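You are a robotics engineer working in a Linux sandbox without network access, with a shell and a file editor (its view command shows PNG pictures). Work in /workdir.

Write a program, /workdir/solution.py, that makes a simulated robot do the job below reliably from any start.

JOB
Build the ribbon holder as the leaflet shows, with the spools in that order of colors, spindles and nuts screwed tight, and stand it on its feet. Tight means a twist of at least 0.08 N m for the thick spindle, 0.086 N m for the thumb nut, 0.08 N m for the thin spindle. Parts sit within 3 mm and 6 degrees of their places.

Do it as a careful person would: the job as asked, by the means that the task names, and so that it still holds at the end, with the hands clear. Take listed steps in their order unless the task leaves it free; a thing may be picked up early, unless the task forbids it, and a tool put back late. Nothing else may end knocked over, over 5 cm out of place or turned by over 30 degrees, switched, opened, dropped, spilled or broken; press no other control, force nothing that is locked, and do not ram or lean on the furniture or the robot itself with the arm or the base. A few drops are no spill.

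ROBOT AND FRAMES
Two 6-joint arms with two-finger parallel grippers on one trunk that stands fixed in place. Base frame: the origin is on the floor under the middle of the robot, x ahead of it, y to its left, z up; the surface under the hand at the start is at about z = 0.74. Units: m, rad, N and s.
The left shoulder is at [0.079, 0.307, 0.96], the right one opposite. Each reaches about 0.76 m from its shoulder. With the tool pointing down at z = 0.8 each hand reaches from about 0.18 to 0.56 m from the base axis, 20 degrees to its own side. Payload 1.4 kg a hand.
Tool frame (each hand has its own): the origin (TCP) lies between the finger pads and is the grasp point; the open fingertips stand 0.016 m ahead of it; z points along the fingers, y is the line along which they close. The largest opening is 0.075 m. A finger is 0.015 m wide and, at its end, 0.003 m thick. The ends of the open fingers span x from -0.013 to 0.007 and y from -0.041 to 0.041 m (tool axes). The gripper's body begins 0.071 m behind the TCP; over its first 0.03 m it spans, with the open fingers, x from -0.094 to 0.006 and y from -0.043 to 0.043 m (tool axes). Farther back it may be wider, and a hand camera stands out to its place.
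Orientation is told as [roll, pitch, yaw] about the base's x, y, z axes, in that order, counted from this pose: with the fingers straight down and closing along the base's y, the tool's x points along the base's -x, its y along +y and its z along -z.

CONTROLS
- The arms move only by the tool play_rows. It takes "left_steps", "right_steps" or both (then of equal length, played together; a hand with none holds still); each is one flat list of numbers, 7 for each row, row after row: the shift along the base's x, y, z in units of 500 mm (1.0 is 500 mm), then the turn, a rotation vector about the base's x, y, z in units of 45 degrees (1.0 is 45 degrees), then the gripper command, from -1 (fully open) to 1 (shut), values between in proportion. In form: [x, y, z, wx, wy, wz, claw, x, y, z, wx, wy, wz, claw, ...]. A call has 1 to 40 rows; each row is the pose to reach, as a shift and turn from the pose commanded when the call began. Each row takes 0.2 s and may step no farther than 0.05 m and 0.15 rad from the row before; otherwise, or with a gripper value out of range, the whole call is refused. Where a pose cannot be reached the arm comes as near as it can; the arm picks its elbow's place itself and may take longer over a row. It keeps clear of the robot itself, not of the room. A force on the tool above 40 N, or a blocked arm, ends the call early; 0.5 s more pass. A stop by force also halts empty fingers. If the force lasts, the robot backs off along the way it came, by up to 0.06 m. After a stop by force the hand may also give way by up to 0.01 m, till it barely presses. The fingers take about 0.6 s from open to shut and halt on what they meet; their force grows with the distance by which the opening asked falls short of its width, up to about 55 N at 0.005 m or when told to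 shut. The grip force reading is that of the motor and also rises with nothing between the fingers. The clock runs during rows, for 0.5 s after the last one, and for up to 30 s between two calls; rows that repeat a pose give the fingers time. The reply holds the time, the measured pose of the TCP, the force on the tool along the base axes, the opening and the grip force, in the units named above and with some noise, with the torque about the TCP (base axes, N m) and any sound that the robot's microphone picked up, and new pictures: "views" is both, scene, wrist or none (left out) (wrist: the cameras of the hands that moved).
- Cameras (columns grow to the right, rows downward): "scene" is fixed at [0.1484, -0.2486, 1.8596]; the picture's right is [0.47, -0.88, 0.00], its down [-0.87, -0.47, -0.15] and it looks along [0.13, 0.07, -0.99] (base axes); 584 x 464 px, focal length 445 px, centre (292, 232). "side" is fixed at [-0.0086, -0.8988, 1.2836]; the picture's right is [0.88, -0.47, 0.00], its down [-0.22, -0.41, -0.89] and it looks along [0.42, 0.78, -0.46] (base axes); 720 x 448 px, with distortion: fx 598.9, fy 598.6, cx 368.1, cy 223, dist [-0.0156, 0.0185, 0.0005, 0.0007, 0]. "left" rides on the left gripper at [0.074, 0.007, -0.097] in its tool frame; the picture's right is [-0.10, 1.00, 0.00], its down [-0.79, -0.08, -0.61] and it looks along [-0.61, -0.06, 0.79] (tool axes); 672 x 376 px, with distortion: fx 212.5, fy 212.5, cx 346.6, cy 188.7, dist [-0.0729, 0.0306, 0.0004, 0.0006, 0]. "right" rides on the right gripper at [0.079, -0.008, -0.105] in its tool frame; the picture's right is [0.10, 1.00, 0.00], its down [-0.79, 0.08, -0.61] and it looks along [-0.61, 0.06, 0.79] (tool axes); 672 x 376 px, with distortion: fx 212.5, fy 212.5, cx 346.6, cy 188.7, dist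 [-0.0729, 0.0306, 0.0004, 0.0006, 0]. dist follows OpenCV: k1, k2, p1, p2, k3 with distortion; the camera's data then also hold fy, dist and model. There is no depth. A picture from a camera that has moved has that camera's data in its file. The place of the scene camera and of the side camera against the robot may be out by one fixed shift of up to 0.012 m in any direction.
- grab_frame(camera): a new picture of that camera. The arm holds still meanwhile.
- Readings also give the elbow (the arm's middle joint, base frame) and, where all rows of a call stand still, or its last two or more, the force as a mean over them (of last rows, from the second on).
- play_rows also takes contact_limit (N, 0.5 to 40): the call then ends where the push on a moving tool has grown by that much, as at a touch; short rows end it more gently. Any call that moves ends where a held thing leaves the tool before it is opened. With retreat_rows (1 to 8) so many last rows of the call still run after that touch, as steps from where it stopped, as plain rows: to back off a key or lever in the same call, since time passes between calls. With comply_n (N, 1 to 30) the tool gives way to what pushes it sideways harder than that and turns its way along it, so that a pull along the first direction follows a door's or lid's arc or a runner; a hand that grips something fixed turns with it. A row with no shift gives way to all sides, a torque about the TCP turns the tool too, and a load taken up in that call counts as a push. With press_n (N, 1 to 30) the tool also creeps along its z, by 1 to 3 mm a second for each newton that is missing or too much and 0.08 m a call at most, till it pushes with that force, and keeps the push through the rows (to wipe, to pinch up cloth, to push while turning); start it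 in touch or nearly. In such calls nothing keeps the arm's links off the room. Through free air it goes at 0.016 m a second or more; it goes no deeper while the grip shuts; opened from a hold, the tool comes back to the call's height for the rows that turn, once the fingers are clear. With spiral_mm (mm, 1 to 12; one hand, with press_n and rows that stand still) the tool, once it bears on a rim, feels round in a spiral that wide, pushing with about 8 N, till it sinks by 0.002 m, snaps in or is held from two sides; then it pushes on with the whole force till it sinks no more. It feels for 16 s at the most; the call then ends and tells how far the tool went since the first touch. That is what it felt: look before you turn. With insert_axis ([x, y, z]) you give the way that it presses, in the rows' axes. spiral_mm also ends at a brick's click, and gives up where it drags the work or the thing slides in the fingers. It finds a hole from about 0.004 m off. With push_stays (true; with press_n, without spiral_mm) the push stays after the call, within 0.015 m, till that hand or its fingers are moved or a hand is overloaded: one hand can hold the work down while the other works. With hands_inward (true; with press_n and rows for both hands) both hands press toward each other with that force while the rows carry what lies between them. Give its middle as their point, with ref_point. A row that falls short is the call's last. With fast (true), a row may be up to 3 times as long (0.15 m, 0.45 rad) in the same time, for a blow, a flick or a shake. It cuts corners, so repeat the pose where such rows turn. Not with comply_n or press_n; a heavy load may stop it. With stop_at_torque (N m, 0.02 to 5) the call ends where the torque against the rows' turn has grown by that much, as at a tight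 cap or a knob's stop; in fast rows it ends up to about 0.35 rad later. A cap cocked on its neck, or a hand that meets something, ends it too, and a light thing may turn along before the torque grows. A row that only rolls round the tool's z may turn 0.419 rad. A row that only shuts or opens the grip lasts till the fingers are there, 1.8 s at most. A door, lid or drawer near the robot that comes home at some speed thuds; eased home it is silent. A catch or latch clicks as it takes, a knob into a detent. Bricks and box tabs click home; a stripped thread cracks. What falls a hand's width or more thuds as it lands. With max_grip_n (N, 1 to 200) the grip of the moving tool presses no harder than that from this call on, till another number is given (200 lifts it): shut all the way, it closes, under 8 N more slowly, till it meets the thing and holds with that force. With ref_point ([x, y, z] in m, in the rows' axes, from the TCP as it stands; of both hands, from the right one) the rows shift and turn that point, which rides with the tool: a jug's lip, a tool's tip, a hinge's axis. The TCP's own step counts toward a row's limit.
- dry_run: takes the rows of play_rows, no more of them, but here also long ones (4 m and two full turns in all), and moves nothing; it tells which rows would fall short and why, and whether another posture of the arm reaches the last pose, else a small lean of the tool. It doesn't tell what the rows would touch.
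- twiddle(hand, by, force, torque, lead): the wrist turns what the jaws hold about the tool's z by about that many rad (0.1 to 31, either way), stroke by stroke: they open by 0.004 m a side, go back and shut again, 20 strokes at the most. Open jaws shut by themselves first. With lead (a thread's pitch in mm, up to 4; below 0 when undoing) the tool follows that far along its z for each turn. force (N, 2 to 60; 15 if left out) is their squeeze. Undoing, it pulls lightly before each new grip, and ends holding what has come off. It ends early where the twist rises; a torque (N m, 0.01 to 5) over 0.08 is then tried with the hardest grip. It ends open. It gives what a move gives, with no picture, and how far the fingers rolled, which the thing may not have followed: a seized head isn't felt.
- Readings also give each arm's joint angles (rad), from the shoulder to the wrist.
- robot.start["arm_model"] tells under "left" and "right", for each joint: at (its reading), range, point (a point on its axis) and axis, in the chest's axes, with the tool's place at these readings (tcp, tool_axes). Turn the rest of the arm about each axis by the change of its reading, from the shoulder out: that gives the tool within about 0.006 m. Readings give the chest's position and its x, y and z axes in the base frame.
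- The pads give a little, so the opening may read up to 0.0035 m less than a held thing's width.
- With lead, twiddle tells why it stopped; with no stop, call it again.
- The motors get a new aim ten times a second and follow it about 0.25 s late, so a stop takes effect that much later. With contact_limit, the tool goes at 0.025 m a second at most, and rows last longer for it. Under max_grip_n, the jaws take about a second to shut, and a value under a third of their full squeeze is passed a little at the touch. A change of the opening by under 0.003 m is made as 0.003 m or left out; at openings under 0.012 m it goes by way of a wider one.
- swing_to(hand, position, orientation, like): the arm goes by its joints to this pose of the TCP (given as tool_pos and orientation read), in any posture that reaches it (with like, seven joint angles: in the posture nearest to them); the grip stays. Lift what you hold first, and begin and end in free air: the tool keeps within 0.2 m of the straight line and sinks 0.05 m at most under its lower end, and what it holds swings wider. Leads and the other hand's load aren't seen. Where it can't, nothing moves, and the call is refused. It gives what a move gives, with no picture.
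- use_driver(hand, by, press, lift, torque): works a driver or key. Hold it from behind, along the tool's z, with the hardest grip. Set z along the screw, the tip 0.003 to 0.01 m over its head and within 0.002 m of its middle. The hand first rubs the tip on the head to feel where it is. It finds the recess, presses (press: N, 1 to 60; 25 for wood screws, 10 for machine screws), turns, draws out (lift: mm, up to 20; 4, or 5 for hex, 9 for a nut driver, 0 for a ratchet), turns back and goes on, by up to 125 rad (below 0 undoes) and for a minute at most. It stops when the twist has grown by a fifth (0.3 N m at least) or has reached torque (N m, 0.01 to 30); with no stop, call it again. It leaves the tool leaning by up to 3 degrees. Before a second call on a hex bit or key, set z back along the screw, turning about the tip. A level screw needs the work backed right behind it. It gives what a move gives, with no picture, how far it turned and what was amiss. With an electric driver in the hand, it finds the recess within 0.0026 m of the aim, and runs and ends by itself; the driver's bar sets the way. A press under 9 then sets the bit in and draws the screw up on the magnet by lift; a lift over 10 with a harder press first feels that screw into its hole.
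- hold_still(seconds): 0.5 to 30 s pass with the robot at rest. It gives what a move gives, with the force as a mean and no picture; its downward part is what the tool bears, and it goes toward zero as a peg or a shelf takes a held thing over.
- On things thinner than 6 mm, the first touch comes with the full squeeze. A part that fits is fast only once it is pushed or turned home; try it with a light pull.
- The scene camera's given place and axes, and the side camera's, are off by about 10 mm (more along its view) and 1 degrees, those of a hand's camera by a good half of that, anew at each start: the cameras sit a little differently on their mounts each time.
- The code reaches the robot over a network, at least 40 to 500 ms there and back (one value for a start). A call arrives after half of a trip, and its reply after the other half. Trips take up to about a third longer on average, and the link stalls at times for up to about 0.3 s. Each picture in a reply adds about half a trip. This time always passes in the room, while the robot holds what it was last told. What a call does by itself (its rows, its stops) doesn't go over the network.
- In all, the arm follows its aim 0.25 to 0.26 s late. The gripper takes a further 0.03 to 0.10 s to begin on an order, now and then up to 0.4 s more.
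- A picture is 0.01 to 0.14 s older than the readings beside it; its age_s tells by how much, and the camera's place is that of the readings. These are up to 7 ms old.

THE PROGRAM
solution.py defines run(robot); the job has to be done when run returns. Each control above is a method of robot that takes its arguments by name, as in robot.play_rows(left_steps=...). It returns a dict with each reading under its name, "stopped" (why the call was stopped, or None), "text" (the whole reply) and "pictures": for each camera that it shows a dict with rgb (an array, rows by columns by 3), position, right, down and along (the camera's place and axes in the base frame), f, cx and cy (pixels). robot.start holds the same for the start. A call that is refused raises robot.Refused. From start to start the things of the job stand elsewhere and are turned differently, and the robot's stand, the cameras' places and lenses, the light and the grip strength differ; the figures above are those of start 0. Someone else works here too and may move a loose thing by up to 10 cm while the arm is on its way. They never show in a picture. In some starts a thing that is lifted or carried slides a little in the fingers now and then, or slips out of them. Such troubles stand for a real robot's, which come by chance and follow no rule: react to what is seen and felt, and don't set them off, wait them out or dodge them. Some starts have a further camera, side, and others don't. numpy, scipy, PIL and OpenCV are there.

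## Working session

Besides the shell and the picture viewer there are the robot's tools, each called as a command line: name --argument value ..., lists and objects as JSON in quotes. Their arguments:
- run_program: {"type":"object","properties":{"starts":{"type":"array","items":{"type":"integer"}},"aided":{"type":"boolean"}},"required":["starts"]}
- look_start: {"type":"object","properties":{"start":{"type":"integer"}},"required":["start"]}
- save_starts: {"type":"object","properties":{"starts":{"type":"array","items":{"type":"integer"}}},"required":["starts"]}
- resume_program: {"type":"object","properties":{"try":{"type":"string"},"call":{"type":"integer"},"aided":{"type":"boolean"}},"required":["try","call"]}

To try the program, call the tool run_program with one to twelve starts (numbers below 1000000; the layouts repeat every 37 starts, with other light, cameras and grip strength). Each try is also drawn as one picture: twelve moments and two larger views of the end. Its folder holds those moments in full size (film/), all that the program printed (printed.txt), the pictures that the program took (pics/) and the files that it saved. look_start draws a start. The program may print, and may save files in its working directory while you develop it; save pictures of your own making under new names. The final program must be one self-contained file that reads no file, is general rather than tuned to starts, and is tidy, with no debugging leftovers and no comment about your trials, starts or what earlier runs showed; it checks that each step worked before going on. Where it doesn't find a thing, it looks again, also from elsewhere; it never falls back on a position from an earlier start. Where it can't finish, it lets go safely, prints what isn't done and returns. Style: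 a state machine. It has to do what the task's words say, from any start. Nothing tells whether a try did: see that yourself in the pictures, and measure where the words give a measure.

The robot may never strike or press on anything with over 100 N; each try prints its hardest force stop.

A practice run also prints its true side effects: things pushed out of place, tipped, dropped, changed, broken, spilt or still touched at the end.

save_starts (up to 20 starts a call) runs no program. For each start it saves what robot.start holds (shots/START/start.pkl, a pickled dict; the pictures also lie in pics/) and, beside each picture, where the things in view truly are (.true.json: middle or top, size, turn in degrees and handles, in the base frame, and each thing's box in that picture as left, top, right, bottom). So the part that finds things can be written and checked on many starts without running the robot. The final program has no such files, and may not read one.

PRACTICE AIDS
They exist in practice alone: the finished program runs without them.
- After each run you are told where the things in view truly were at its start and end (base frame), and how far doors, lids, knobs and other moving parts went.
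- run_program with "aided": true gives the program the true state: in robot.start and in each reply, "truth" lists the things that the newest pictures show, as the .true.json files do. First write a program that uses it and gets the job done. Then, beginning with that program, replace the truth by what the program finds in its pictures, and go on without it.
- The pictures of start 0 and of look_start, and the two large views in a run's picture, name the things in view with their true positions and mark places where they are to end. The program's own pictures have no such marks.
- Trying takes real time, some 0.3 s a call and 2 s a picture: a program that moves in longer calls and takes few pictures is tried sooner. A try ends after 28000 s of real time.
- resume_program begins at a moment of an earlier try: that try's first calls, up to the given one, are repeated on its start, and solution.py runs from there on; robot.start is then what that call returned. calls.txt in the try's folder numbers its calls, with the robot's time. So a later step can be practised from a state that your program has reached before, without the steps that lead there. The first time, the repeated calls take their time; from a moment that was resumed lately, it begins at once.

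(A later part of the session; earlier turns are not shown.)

View /tmp/a.png

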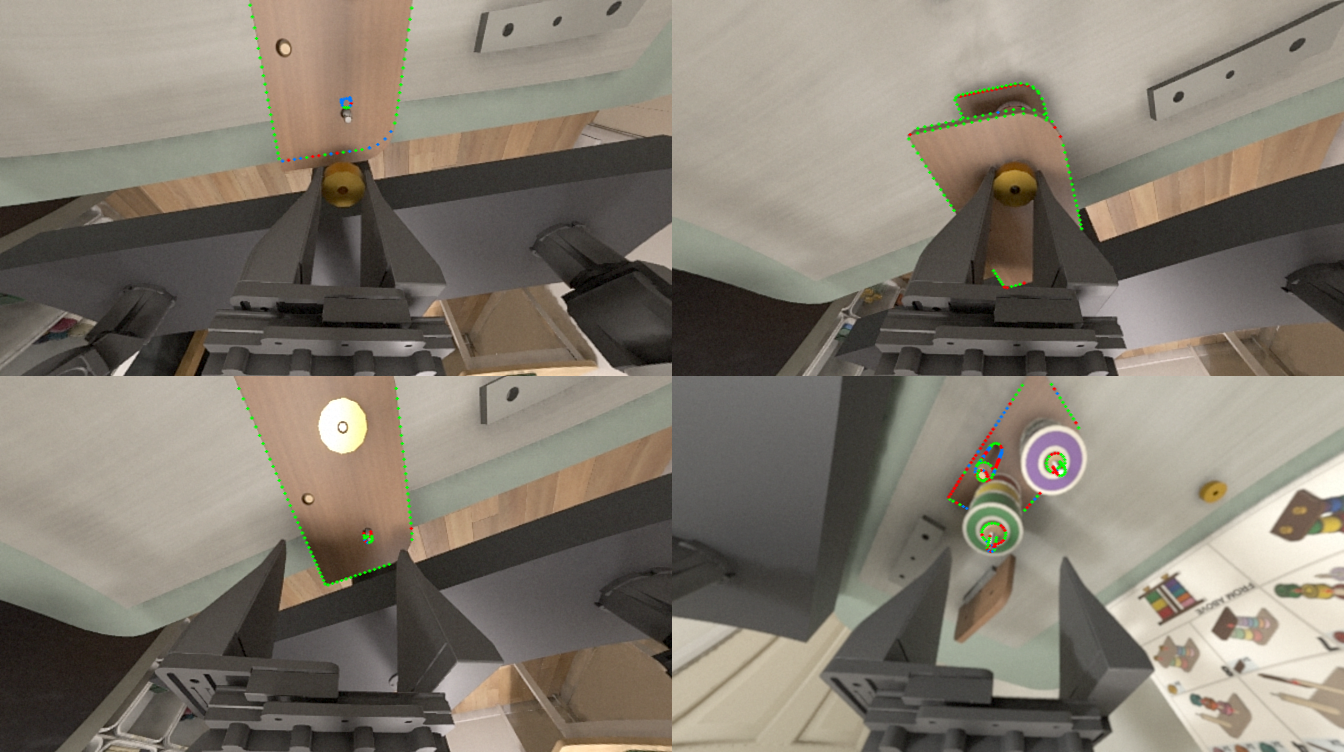

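```bash
cd /workdir; wc -l src/*.py; cat dev/mk.sh; cat src/p1_geometry.py src/p2_arm.py src/p3_shapes.py
```

```text
   205 src/p1_geometry.py
   221 src/p2_arm.py
   207 src/p3_shapes.py
   305 src/p4_vision.py
    97 src/p5_calibration.py
   157 src/p6_scene.py
   128 src/p7_survey.py
   178 src/p8a_planning.py
   189 src/p8b_eyes.py
   324 src/p8c_hands.py
   418 src/p9_job.py
  2429 total
#!/bin/bash
# usage: mk.sh experiment.py
cd /workdir; cat src/p*.py dev/harness.py dev/$1 > solution.py; python3 -m py_compile solution.py && echo built
"""Builds the ribbon holder of the leaflet with two arms and their hand cameras.

The arms' readings are some degrees off, so the program first calibrates each
arm from its own pictures of the spools. Every part is then located again
just before it is handled, measured in the fingers, and checked once it is in
place. The steps of the job are the states of the machine in class Job.
"""

import collections
import functools
import heapq
import itertools
import math

import cv2
import numpy as np
from scipy.spatial import ConvexHull
from scipy.spatial.distance import cdist
from scipy.spatial.transform import Rotation

# ---------------------------------------------------------------------------
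# Geometry
# ---------------------------------------------------------------------------

UP = np.array([0.0, 0.0, 1.0])
TOOL_DOWN = np.diag([-1.0, 1.0, -1.0])


class Trouble(Exception):
    """A step did not come out as it should."""


def unit(vector):
    vector = np.asarray(vector, float)
    return vector / (np.linalg.norm(vector, axis=-1, keepdims=True) + 1e-12)


def span(vector):
    """Length of a vector's horizontal part."""
    return math.hypot(vector[0], vector[1])


def wrap(angle):
    return (angle + math.pi) % (2 * math.pi) - math.pi


def heading(angle):
    return np.array([math.cos(angle), math.sin(angle), 0.0])


def bearing(vector):
    return math.atan2(vector[1], vector[0])


def angle_between(first, second):
    return math.acos(float(np.clip(unit(first) @ unit(second), -1, 1)))


def turn(vector):
    """Rotation matrix of a rotation vector."""
    return cv2.Rodrigues(np.asarray(vector, float))[0]


def turn_vector(matrix):
    return Rotation.from_matrix(matrix).as_rotvec()


def turn_between(first, second):
    """The least rotation that takes one direction to another."""
    return turn(unit(np.cross(first, second)) * angle_between(first, second))


def about(axis, angles):
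    """Rotation matrices about a coordinate axis, for an array of angles."""
    angles = np.asarray(angles, float)
    i, j = (axis + 1) % 3, (axis + 2) % 3
    out = np.zeros(angles.shape + (3, 3))
    out[..., axis, axis] = 1
    out[..., i, i] = out[..., j, j] = np.cos(angles)
    out[..., j, i] = np.sin(angles)
    out[..., i, j] = -out[..., j, i]
    return out


class Pose:
    """A rigid frame: its origin p and its axes, the columns of R."""

    def __init__(self, p=(0, 0, 0), R=None):
        self.p = np.array(p, float)
        self.R = np.eye(3) if R is None else np.array(R, float)

    def __call__(self, points):
        return np.asarray(points, float) @ self.R.T + self.p

    def __matmul__(self, other):
        return Pose(self(other.p), self.R @ other.R)

    def inverse(self):
        return Pose(-self.R.T @ self.p, self.R.T)

    def shifted(self, shift):
        return Pose(self.p + shift, self.R)

    def turned(self, rotation, centre=None):
        centre = self.p if centre is None else centre
        return Pose(centre + rotation @ (self.p - centre), rotation @ self.R)

    def backed(self, distance):
        return self.shifted(-distance * self.axis)

    def toward(self, other, part):
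        rotation = turn(part * turn_vector(other.R @ self.R.T))
        return Pose(self.p + part * (other.p - self.p), rotation @ self.R)

    @property
    def axis(self):
        return self.R[:, 2]

    @property
    def yaw(self):
        return bearing(self.R[:, 0])


# ---------------------------------------------------------------------------
# Kinematics. Joints: base, shoulder, elbow, wrist pitch, wrist yaw, roll.
# ---------------------------------------------------------------------------

ROOT = {"left": np.array([0.06, 0.3, 0.96]), "right": np.array([0.06, -0.3, 0.96])}
SHOULDER_OUT, UPPER_ARM, WRIST_LINK = 0.02, 0.264, 0.074
FOREARM, FOREARM_BEND = math.hypot(0.245, 0.06), math.atan2(0.06, 0.245)
HUB_TO_TCP = np.array([0.044, 0.0, 0.1663])
LOWEST_JOINTS = np.array([-2.2, -1.0, 0.55, -1.48, -1.48, -2.0])
HIGHEST_JOINTS = np.array([2.2, 2.0, 2.7, 1.48, 1.48, 2.0])


def chain(hand, joints):
    """Shoulder, elbow, wrist, hub and TCP, and the tool's axes, for joint vectors."""
    base, shoulder, elbow, wrist, yaw, roll = np.moveaxis(np.asarray(joints, float), -1, 0)
    plane = about(2, base)
    pitch = shoulder + elbow + wrist
    points = [ROOT[hand] + SHOULDER_OUT * plane[..., 0]]
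    for length, slope in ((UPPER_ARM, shoulder),
                          (FOREARM, shoulder + elbow - FOREARM_BEND), (WRIST_LINK, pitch)):
        points.append(points[-1] + length * (plane @ about(1, slope))[..., 2])
    axes = plane @ about(1, pitch - math.pi) @ about(0, -yaw) @ TOOL_DOWN @ about(2, roll)
    points.append(points[-1] + axes @ HUB_TO_TCP)
    return points, axes


def forward(hand, joints):
    points, axes = chain(hand, joints)
    return Pose(points[-1], axes)


def inverse(hand, pose):
    """Joint vector for a tool pose; beyond reach the elbow comes out straight."""
    x, y, z = pose.p - pose.R @ HUB_TO_TCP - ROOT[hand]
    base = math.atan2(y, x)
    axes = about(2, -base) @ pose.R
    yaw = -math.asin(min(1.0, max(-1.0, axes[1, 2])))
    pitch = math.atan2(-axes[0, 2], -axes[2, 2]) + math.pi
    rest = (about(1, pitch - math.pi) @ about(0, -yaw) @ TOOL_DOWN).T @ axes
    out = math.hypot(x, y) - SHOULDER_OUT - WRIST_LINK * math.sin(pitch)
    up = z - WRIST_LINK * math.cos(pitch)
    cosine = (out * out + up * up - UPPER_ARM ** 2 - FOREARM ** 2) / (2 * UPPER_ARM * FOREARM)
    bend = math.acos(min(1.0, max(-1.0, cosine)))
    shoulder = math.atan2(out, up) - math.atan2(
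        FOREARM * math.sin(bend), UPPER_ARM + FOREARM * math.cos(bend))
    elbow = bend + FOREARM_BEND
    return np.array([base, shoulder, elbow, pitch - shoulder - elbow, yaw,
                     math.atan2(rest[1, 0], rest[0, 0])])


def joint_room(joints):
    """How far the joint nearest to an end of its working range is from it."""
    return float(np.min(np.minimum(joints - LOWEST_JOINTS, HIGHEST_JOINTS - joints)))


def gravity_load(joints):
    """Rough torque of the arm's own weight on each joint."""
    points, axes = chain("right", joints)
    plane = about(2, joints[..., 0])
    yaw_axis = (plane @ about(1, joints[..., 1:4].sum(-1)))[..., 0]
    masses = [(mass, (near + far) / 2)
              for mass, near, far in zip((1.2, 1.0, 0.65), points, points[1:])]
    masses.append((0.9, points[3] + 0.035 * axes[..., 2]))
    load = np.zeros(joints.shape)
    for joint, axis in enumerate((plane[..., 1],) * 3 + (yaw_axis,), 1):
        for mass, centre in masses[joint - 1:]:
            lever = centre - points[joint - 1]
            load[..., joint] += 9.81 * mass * (
                lever[..., 0] * axis[..., 1] - lever[..., 1] * axis[..., 0])
    return load


def joint_errors(errors, joints):
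    """True minus read joint angles: an offset, sag under load, and play."""
    offset, sag, play = errors
    load = gravity_load(joints + offset)
    return offset + sag * load + play * np.tanh(load / 0.1)


def read_pose(reply, hand):
    axes = Rotation.from_euler("xyz", reply[hand + "_orientation"]).as_matrix() @ TOOL_DOWN
    return Pose(reply[hand + "_tool_pos"], axes)

# ---------------------------------------------------------------------------
# Arms
# ---------------------------------------------------------------------------

WIDEST = 0.075
# Per joint: the size of a shake that frees it, and how far it trails a steady motion.
FRICTION = np.array([0.007, 0.028, -0.018, 0.016, 0.012, 0.012])
LAG = np.array([0.005, 0.023, 0.014, 0.011, 0.01, 0.01])
RESTING = np.array([0.0, 0.0, 1.5, 1.3, 0.0, 0.0])


class Link:
    """The robot, with its newest readings."""

    def __init__(self, robot):
        self.robot = robot
        self.reply = robot.start

    def call(self, name, **arguments):
        try:
            reply = getattr(self.robot, name)(**arguments)
        except self.robot.Refused as refusal:
            raise Trouble(f"{name} was refused: {refusal}") from refusal
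        if "left_tool_pos" in reply:
            self.reply = reply
        return reply


class Arm:
    """One arm: its calibration, and moves to true poses.

    Rows count from the pose last commanded, which the readings don't give;
    `aim` is the running estimate of it. Friction holds the joints short of
    the aim, so exact moves end in a fading shake that frees them.
    """

    def __init__(self, link, hand):
        self.link, self.hand = link, hand
        self.aim = read_pose(link.reply, hand)
        self.aim_known = False
        self.claw = -1.0
        self.errors = np.zeros((3, 6))
        picture = link.reply["pictures"][hand]
        axes = np.column_stack([picture["right"], picture["down"], picture["along"]])
        camera = Pose(picture["position"], Rotation.from_matrix(axes).as_matrix())
        self.given_mount = self.mount = self.aim.inverse() @ camera
        self.load = self.held = self.origin = None

    def reading(self, name):
        return np.array(self.link.reply[f"{self.hand}_{name}"])

    @property
    def opening(self):
        return float(self.reading("gripper_width"))

    @property
    def joints(self):
        return inverse(self.hand, read_pose(self.link.reply, self.hand))

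    @property
    def aimed_joints(self):
        return inverse(self.hand, self.aim)

    @property
    def pose(self):
        return self.true_pose(self.joints)

    def true_pose(self, joints):
        return forward(self.hand, joints + joint_errors(self.errors, joints))

    def solve(self, pose):
        """The joint readings at which the tool truly has this pose."""
        true = inverse(self.hand, pose)
        joints = true - self.errors[0]
        for _ in range(2):
            joints = true - joint_errors(self.errors, joints)
        return joints

    def steps(self, poses):
        """The rows, as the robot takes them, that lead through some readings of the pose."""
        steps, turned = [], np.zeros(3)
        for pose in poses:
            shortest = turn_vector(pose.R @ self.aim.R.T)
            turned = min(shortest, shortest - 2 * math.pi * unit(shortest),
                         key=lambda vector: np.linalg.norm(vector - turned))
            steps += [*(pose.p - self.aim.p) / 0.5, *turned / (math.pi / 4), self.claw]
        return {self.hand + "_steps": [float(step) for step in steps]}

    def play(self, rows, **options):
        """Plays joint vectors as one call; returns why it stopped, if it did."""
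        poses = [forward(self.hand, joints) for joints in rows]
        reply = self.link.call("play_rows", **self.steps(poses), **options)
        self.aim = poses[-1]
        if reply["stopped"] or "out of reach" in reply["text"]:
            self.lose_aim()
        return reply["stopped"]

    def is_allowed(self, joints):
        """Asks the robot whether it would take a posture that is near its own body."""
        halfway = forward(self.hand, (0.5 * joints[0], 0.5, 1.5, 1.14, 0, joints[5] / 2))
        steps = self.steps([halfway, forward(self.hand, joints)])
        return "last pose" not in self.link.call("dry_run", **steps)["text"]

    def lose_aim(self):
        self.aim, self.aim_known = read_pose(self.link.reply, self.hand), False

    def playable(self, rows, step=0.048):
        """Whether each row is near enough to the one before it."""
        points, axes = chain(self.hand, rows)
        moved = np.linalg.norm(np.diff(points[-1], axis=0), axis=1)
        traces = np.einsum("nij,nij->n", axes[1:], axes[:-1])
        return moved.max() < step and traces.min() > 1 + 2 * math.cos(0.145)

    def rows_to(self, start, goal, step=0.04):
        """Joint vectors from start to goal, spaced within the limits of a row."""
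        for count in itertools.count(1):
            rows = np.linspace(start, goal, count + 1)
            if self.playable(rows, step):
                return list(rows[1:])

    def follow(self, stations, step=0.04):
        """Goes through free air by way of these joint vectors."""
        rows = []
        for start, goal in zip([self.aimed_joints, *stations], stations):
            rows += self.rows_to(start, goal, step)
        for first in range(0, len(rows), 22):
            stopped = self.play(rows[first:first + 22])
            if stopped:
                raise Trouble(f"the {self.hand} arm was stopped: {stopped}")

    def shake(self, path, fading=10, free=True, **options):
        """Follows joint vectors with a shake that fades out at the last of them.

        Where the hand ends `free` of contact, its readings correct the aim.
        """
        middles = np.array([self.aimed_joints, *path, *[path[-1]] * (fading + 1)])
        sizes = np.array([0, 1.3, *[2.5] * (len(path) - 1), *np.linspace(2.5, 0.8, fading), 0])
        signs = (-1.0) ** np.arange(len(sizes))
        for most in np.arange(2.5, 0, -0.1):
            rows = middles + np.outer(np.minimum(sizes, most) * signs, FRICTION)
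            if self.playable(rows):
                break
        rows = rows[1:]
        for first in range(0, len(rows), 40):
            stopped = self.play(rows[first:first + 40], **options)
            if stopped:
                raise Trouble(f"the {self.hand} arm was stopped: {stopped}")
        if free:
            reached = read_pose(self.link.reply, self.hand)
            trust = np.clip(np.linalg.norm(reached.p - self.aim.p) / 0.005, 0.35, 1.0)
            self.aim = self.aim.toward(reached, trust if self.aim_known else 1.0)
            self.aim_known = True

    def line(self, goal, step):
        """Joint vectors along the straight way from the pose aimed at to another."""
        start = self.true_pose(self.aimed_joints)
        length = max(np.linalg.norm(goal.p - start.p),
                     0.15 * np.linalg.norm(turn_vector(goal.R @ start.R.T)))
        count = max(1, math.ceil(length / step))
        return [self.solve(start.toward(goal, part / count)) for part in range(1, count + 1)]

    def slide(self, goal, step=0.005, **options):
        """Goes straight to a pose, shaking on the way so as to keep to the line."""
        self.shake(self.line(goal, step), **options)

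    def relax(self):
        """Stops pressing on anything."""
        self.slide(self.pose, 0.008, fading=3, free=False)

    def settle(self, goal, within=0.0015):
        """Comes to rest at a pose close by, in free air."""
        for _ in range(3):
            self.slide(goal, 0.01)
            if span(self.pose.p - goal.p) < within:
                return

    def sweep(self, poses, **options):
        """Moves steadily through poses, with each joint led by what it would trail.

        A stop on torque takes its axis from a call's first row, so the way to
        the first pose is then a call of its own.
        """
        rows = np.array([self.solve(pose) for pose in poses])
        led = rows + LAG * np.tanh(np.gradient(rows, axis=0) / 0.002)
        start = self.rows_to(self.aimed_joints, led[0])
        if "stop_at_torque" in options:
            return self.play(start) or self.play([*led[1:], rows[-1]], **options)
        return self.play([*start, *led[1:], rows[-1]], **options)

    def look(self):
        """The picture of the last call, if it took one, or else a new one."""
        pictures = self.link.reply.get("pictures") or {}
        if self.hand not in pictures:
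            pictures = self.link.call("grab_frame", camera=self.hand)["pictures"]
        return View(self, pictures[self.hand])

    def set_opening(self, opening, **options):
        self.claw = float(np.clip(1 - 2 * opening / WIDEST, -1, 1))
        self.play([self.aimed_joints], **options)

    def grip(self, thing, force):
        """Shuts the fingers on a thing and checks that it is between them."""
        self.set_opening(0.0, max_grip_n=force)
        for _ in range(2):
            if self.opening > thing.width + 0.002:
                self.play([self.aimed_joints] * 3)
        if not self.holds(thing):
            raise Trouble(f"the fingers missed the {thing.name}")

    def holds(self, thing):
        return self.claw > 0.99 and thing.width - 0.0045 < self.opening < thing.width + 0.003

    def take_up(self, thing, held):
        self.load, self.held, self.origin, self.aim_known = thing, held, self.pose, False

    def let_go(self, room):
        """Opens the fingers by some room on each side of the load."""
        thing, self.load = self.load, None
        thing.pose, self.aim_known = self.pose @ self.held, False
        self.set_opening(thing.width + 2 * room)

# ---------------------------------------------------------------------------
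# Shapes of the parts and of the hand
# ---------------------------------------------------------------------------


def circle(radius, height, centre=(0, 0), count=32, brighter=0):
    """Edge samples round a level circle: point, tangent, and whether it is signed.

    `brighter` is 1 where the outside is whiter, -1 the inside, 0 if unknown.
    """
    angles = np.arange(count) * 2 * math.pi / count
    out = np.column_stack([np.cos(angles), np.sin(angles), np.zeros(count)])
    return np.column_stack([radius * out + (*centre, height),
                            np.cross(UP, out) * (brighter or 1), np.full(count, abs(brighter))])


def segment(start, end, spacing=0.004):
    start, end = np.asarray(start, float), np.asarray(end, float)
    count = max(1, round(np.linalg.norm(end - start) / spacing))
    points = start + (np.arange(count)[:, None] + 0.5) / count * (end - start)
    return np.column_stack([points, np.tile(unit(end - start), (count, 1)), np.zeros(count)])


class Solid:
    """The convex hull of some points, for tests of distance and of sight."""

    def __init__(self, corners):
        self.corners = np.array(corners, float)
        self.hull = ConvexHull(self.corners)
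        planes = np.unique(self.hull.equations.round(6), axis=0)
        self.normals, self.offsets = planes[:, :3], planes[:, 3]
        self.middle = self.corners.mean(0)
        self.reach = np.linalg.norm(self.corners - self.middle, axis=1).max()

    @functools.lru_cache(maxsize=64)
    def skin(self, spacing):
        """Points spread over the surface, the corners among them."""
        shares = np.linspace(0, 1, 2 + int(4 * self.reach / spacing))
        mixes = np.array([(a, b, 1 - a - b) for a in shares for b in shares if a + b < 1.001])
        points = (mixes @ self.corners[self.hull.simplices]).reshape(-1, 3)
        kept = np.unique((points / spacing).round(), axis=0, return_index=True)[1]
        return np.vstack([self.corners, points[kept]])

    def distance(self, points):
        return (points @ self.normals.T + self.offsets).max(-1)

    def hides(self, eye, points, grown):
        """Which lines of sight from the eye pass through the solid."""
        at_eye = self.normals @ eye + self.offsets - grown
        at_point = points @ self.normals.T + self.offsets - grown
        crossing = at_eye / (at_eye - at_point + 1e-12)
        enters = np.where(at_eye > 0, np.where(at_point > 0, 2, crossing), 0).max(-1)
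        leaves = np.where((at_eye <= 0) & (at_point > 0), crossing, 1).min(-1)
        return enters < leaves

    def edges(self, eye):
        return np.zeros((0, 7))


def box(low, high):
    return Solid(list(itertools.product(*zip(low, high))))


class Cylinder(Solid):
    """Stands along z; `rims` are the heights at which an end's edge shows."""

    def __init__(self, radius, low, high, centre=(0, 0), rims=()):
        super().__init__(np.vstack([circle(radius, z, centre, 20)[:, :3] for z in (low, high)]))
        self.radius, self.low, self.high = radius, low, high
        self.centre, self.rims = np.array(centre, float), rims

    def edges(self, eye):
        away = eye[:2] - self.centre
        half = math.acos(min(1.0, self.radius / (span(away) + 1e-9)))
        lines = [circle(self.radius, z, self.centre, 8 + int(1500 * self.radius)) for z in self.rims]
        for side in (-1, 1) if half else ():
            x, y = self.centre + self.radius * heading(bearing(away) + side * half)[:2]
            lines.append(segment((x, y, self.low + 0.002), (x, y, self.high - 0.002)))
        return np.vstack(lines + [super().edges(eye)])


class Plate(Solid):
    """A flat piece with a convex outline, which runs counterclockwise."""

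    def __init__(self, outline, low, high):
        super().__init__([(x, y, z) for x, y in outline for z in (low, high)])
        self.outline, self.low, self.high = np.array(outline), low, high

    def edges(self, eye):
        """The outline as the eye sees it."""
        lines = []
        near, far = (self.high, self.low) if eye[2] > self.low else (self.low, self.high)
        for start, end in zip(self.outline, np.roll(self.outline, -1, axis=0)):
            along, to_eye = end - start, eye[:2] - start
            side_shows = along[0] * to_eye[1] < along[1] * to_eye[0]
            for z in (near, far) if side_shows else (near,):
                lines.append(segment((*start, z), (*end, z), 0.005))
        return np.vstack(lines)


class Thing:
    """Something in the room: solids and face markings in its own frame.

    A part also has the `width` at which it is gripped, and a round one the
    level `tips` down to which the fingers reach along its side.
    """

    def __init__(self, name, solids, marks=(), pose=None):
        self.name, self.solids, self.pose = name, list(solids), pose
        self.marks = np.vstack([np.zeros((0, 7)), *marks])
        self.plain_solids = []

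    @property
    def all_solids(self):
        return self.solids + self.plain_solids

    def edges(self, eye):
        """Edge samples that the thing itself doesn't hide from an eye in its frame."""
        edges = np.vstack([self.marks] + [solid.edges(eye) for solid in self.solids])
        for solid in self.solids:
            edges = edges[~solid.hides(eye, edges[:, :3], -0.0005)]
        for solid in self.plain_solids:
            edges = edges[~solid.hides(eye, edges[:, :3], 0.0015)]
        return edges


TABLE, BOARD = 0.74, 0.749
PANEL, BODY, STUD = 0.012, 0.104, 0.024
HOLE = {"thick": (0.008, -0.04), "thin": (0.008, 0.04), "rail": (-0.03, 0.0)}
ROD_RADIUS = {"thick": 0.011, "thin": 0.007, "rail": 0.007}
ROD_FOOT = {"thick": (0.005, 0.01), "thin": (0.003, 0.01), "rail": (0.004, 0.0105)}
NUT_RADIUS, NUT_HEIGHT = 0.014, 0.016
# Radii of the bore, the inner and outer edge of the coloured ring and the rim; height.
BROAD, NARROW = (0.012, 0.0164, 0.0248, 0.028, 0.033), (0.008, 0.0124, 0.0218, 0.025, 0.02)
# Each ribbon's colour as a share of the spool's white, and its spool's size.
SPOOLS = {
    "pink": ((1.01, 0.73, 0.89), NARROW), "orange": ((0.94, 0.56, 0.29), NARROW),
    "teal": ((0.28, 0.66, 0.71), NARROW), "blue": ((0.29, 0.43, 0.76), NARROW),
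    "purple": ((0.49, 0.36, 0.68), NARROW), "red": ((0.75, 0.29, 0.29), BROAD),
    "yellow": ((1.0, 0.9, 0.37), BROAD), "green": ((0.34, 0.58, 0.39), BROAD),
}
NUTS = ("nut 1", "nut 2")
HOLDER = "threaded panel"
LOOSE = (*SPOOLS, *NUTS)


def make_spool(name, size, pose=None):
    """The frame's origin is the middle of the upper face."""
    _, inner, outer, rim, height = size
    spool = Thing(name, [Solid(Cylinder(rim, -height, 0).corners)],
                  [circle(inner, 0, brighter=-1), circle(outer, 0, brighter=1)], pose)
    spool.size, spool.height = size, height
    spool.width, spool.tips = 2 * rim, max(-0.018, 0.006 - height)
    return spool


def make_nut(name, pose=None):
    """The frame's origin is the middle of the upper face."""
    head = Cylinder(NUT_RADIUS - 0.0002, -0.008, 0, rims=(0,))
    nut = Thing(name, [head, Solid(Cylinder(0.008, -NUT_HEIGHT, -0.008).corners)],
                [circle(0.003, 0, count=12, brighter=1)], pose)
    nut.height, nut.width, nut.tips = NUT_HEIGHT, 2 * NUT_RADIUS, -0.0105
    return nut


def panel_outline():
    """The straight edge, the foot, is at x = -0.045."""
    half = [(-0.045, -0.088)] + [
        (0.02 + 0.025 * math.sin(a), -0.0535 - 0.025 * math.cos(a))
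        for a in np.linspace(0.15, math.pi / 2, 6)]
    return half + [(x, -y) for x, y in reversed(half)]


def make_panel(name, pose=None):
    """The frame's origin is the middle of the face with the holes in view."""
    radii = {"thick": 0.0035, "thin": 0.0035, "rail": 0.0042}
    if name == HOLDER:
        radii.update(thick=0.008, thin=0.006)
    marks = [circle(radius, z, HOLE[hole], 12) for hole, radius in radii.items() for z in (0, -PANEL)]
    panel = Thing(name, [Plate(panel_outline(), -PANEL, 0)], marks, pose)
    panel.width, panel.handles = PANEL, {}
    return panel


def rod_solids(name, centre=(0, 0)):
    """A spindle or the rail, standing on the lower end of its body; the edges are chamfered."""
    shoulder = BODY - 0.0015
    radius, tip = (0.0037, BODY + 0.0095) if name == "rail" else (0.003, BODY + STUD - 0.0007)
    return [Cylinder(ROD_RADIUS[name], 0, shoulder, centre, rims=(0.0005, shoulder)),
            Cylinder(radius, BODY, tip, centre, rims=(tip,))]


def make_rod(name, pose=None):
    radius, length = ROD_FOOT[name]
    rod = Thing(name, rod_solids(name), pose=pose)
    rod.plain_solids.append(Cylinder(radius, -length, -0.002))
    rod.width, rod.tips = 2 * ROD_RADIUS[name], BODY - 0.02
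    return rod


# A finger's corners, with y counted outward from its inner face.
FINGER = np.array([(0.007, 0, 0.016), (0.007, 0.003, 0.016), (-0.013, 0, 0.016),
                   (-0.013, 0.003, 0.016), (0.006, 0, -0.071), (0.006, 0.018, -0.06),
                   (-0.09, 0, -0.06), (-0.09, 0.018, -0.06), (-0.09, 0, -0.071)])
FINGERS = {side: Solid(FINGER * (1, side, 1)) for side in (-1, 1)}
PALM = box((-0.094, -0.045, -0.101), (0.006, 0.045, -0.069))
```

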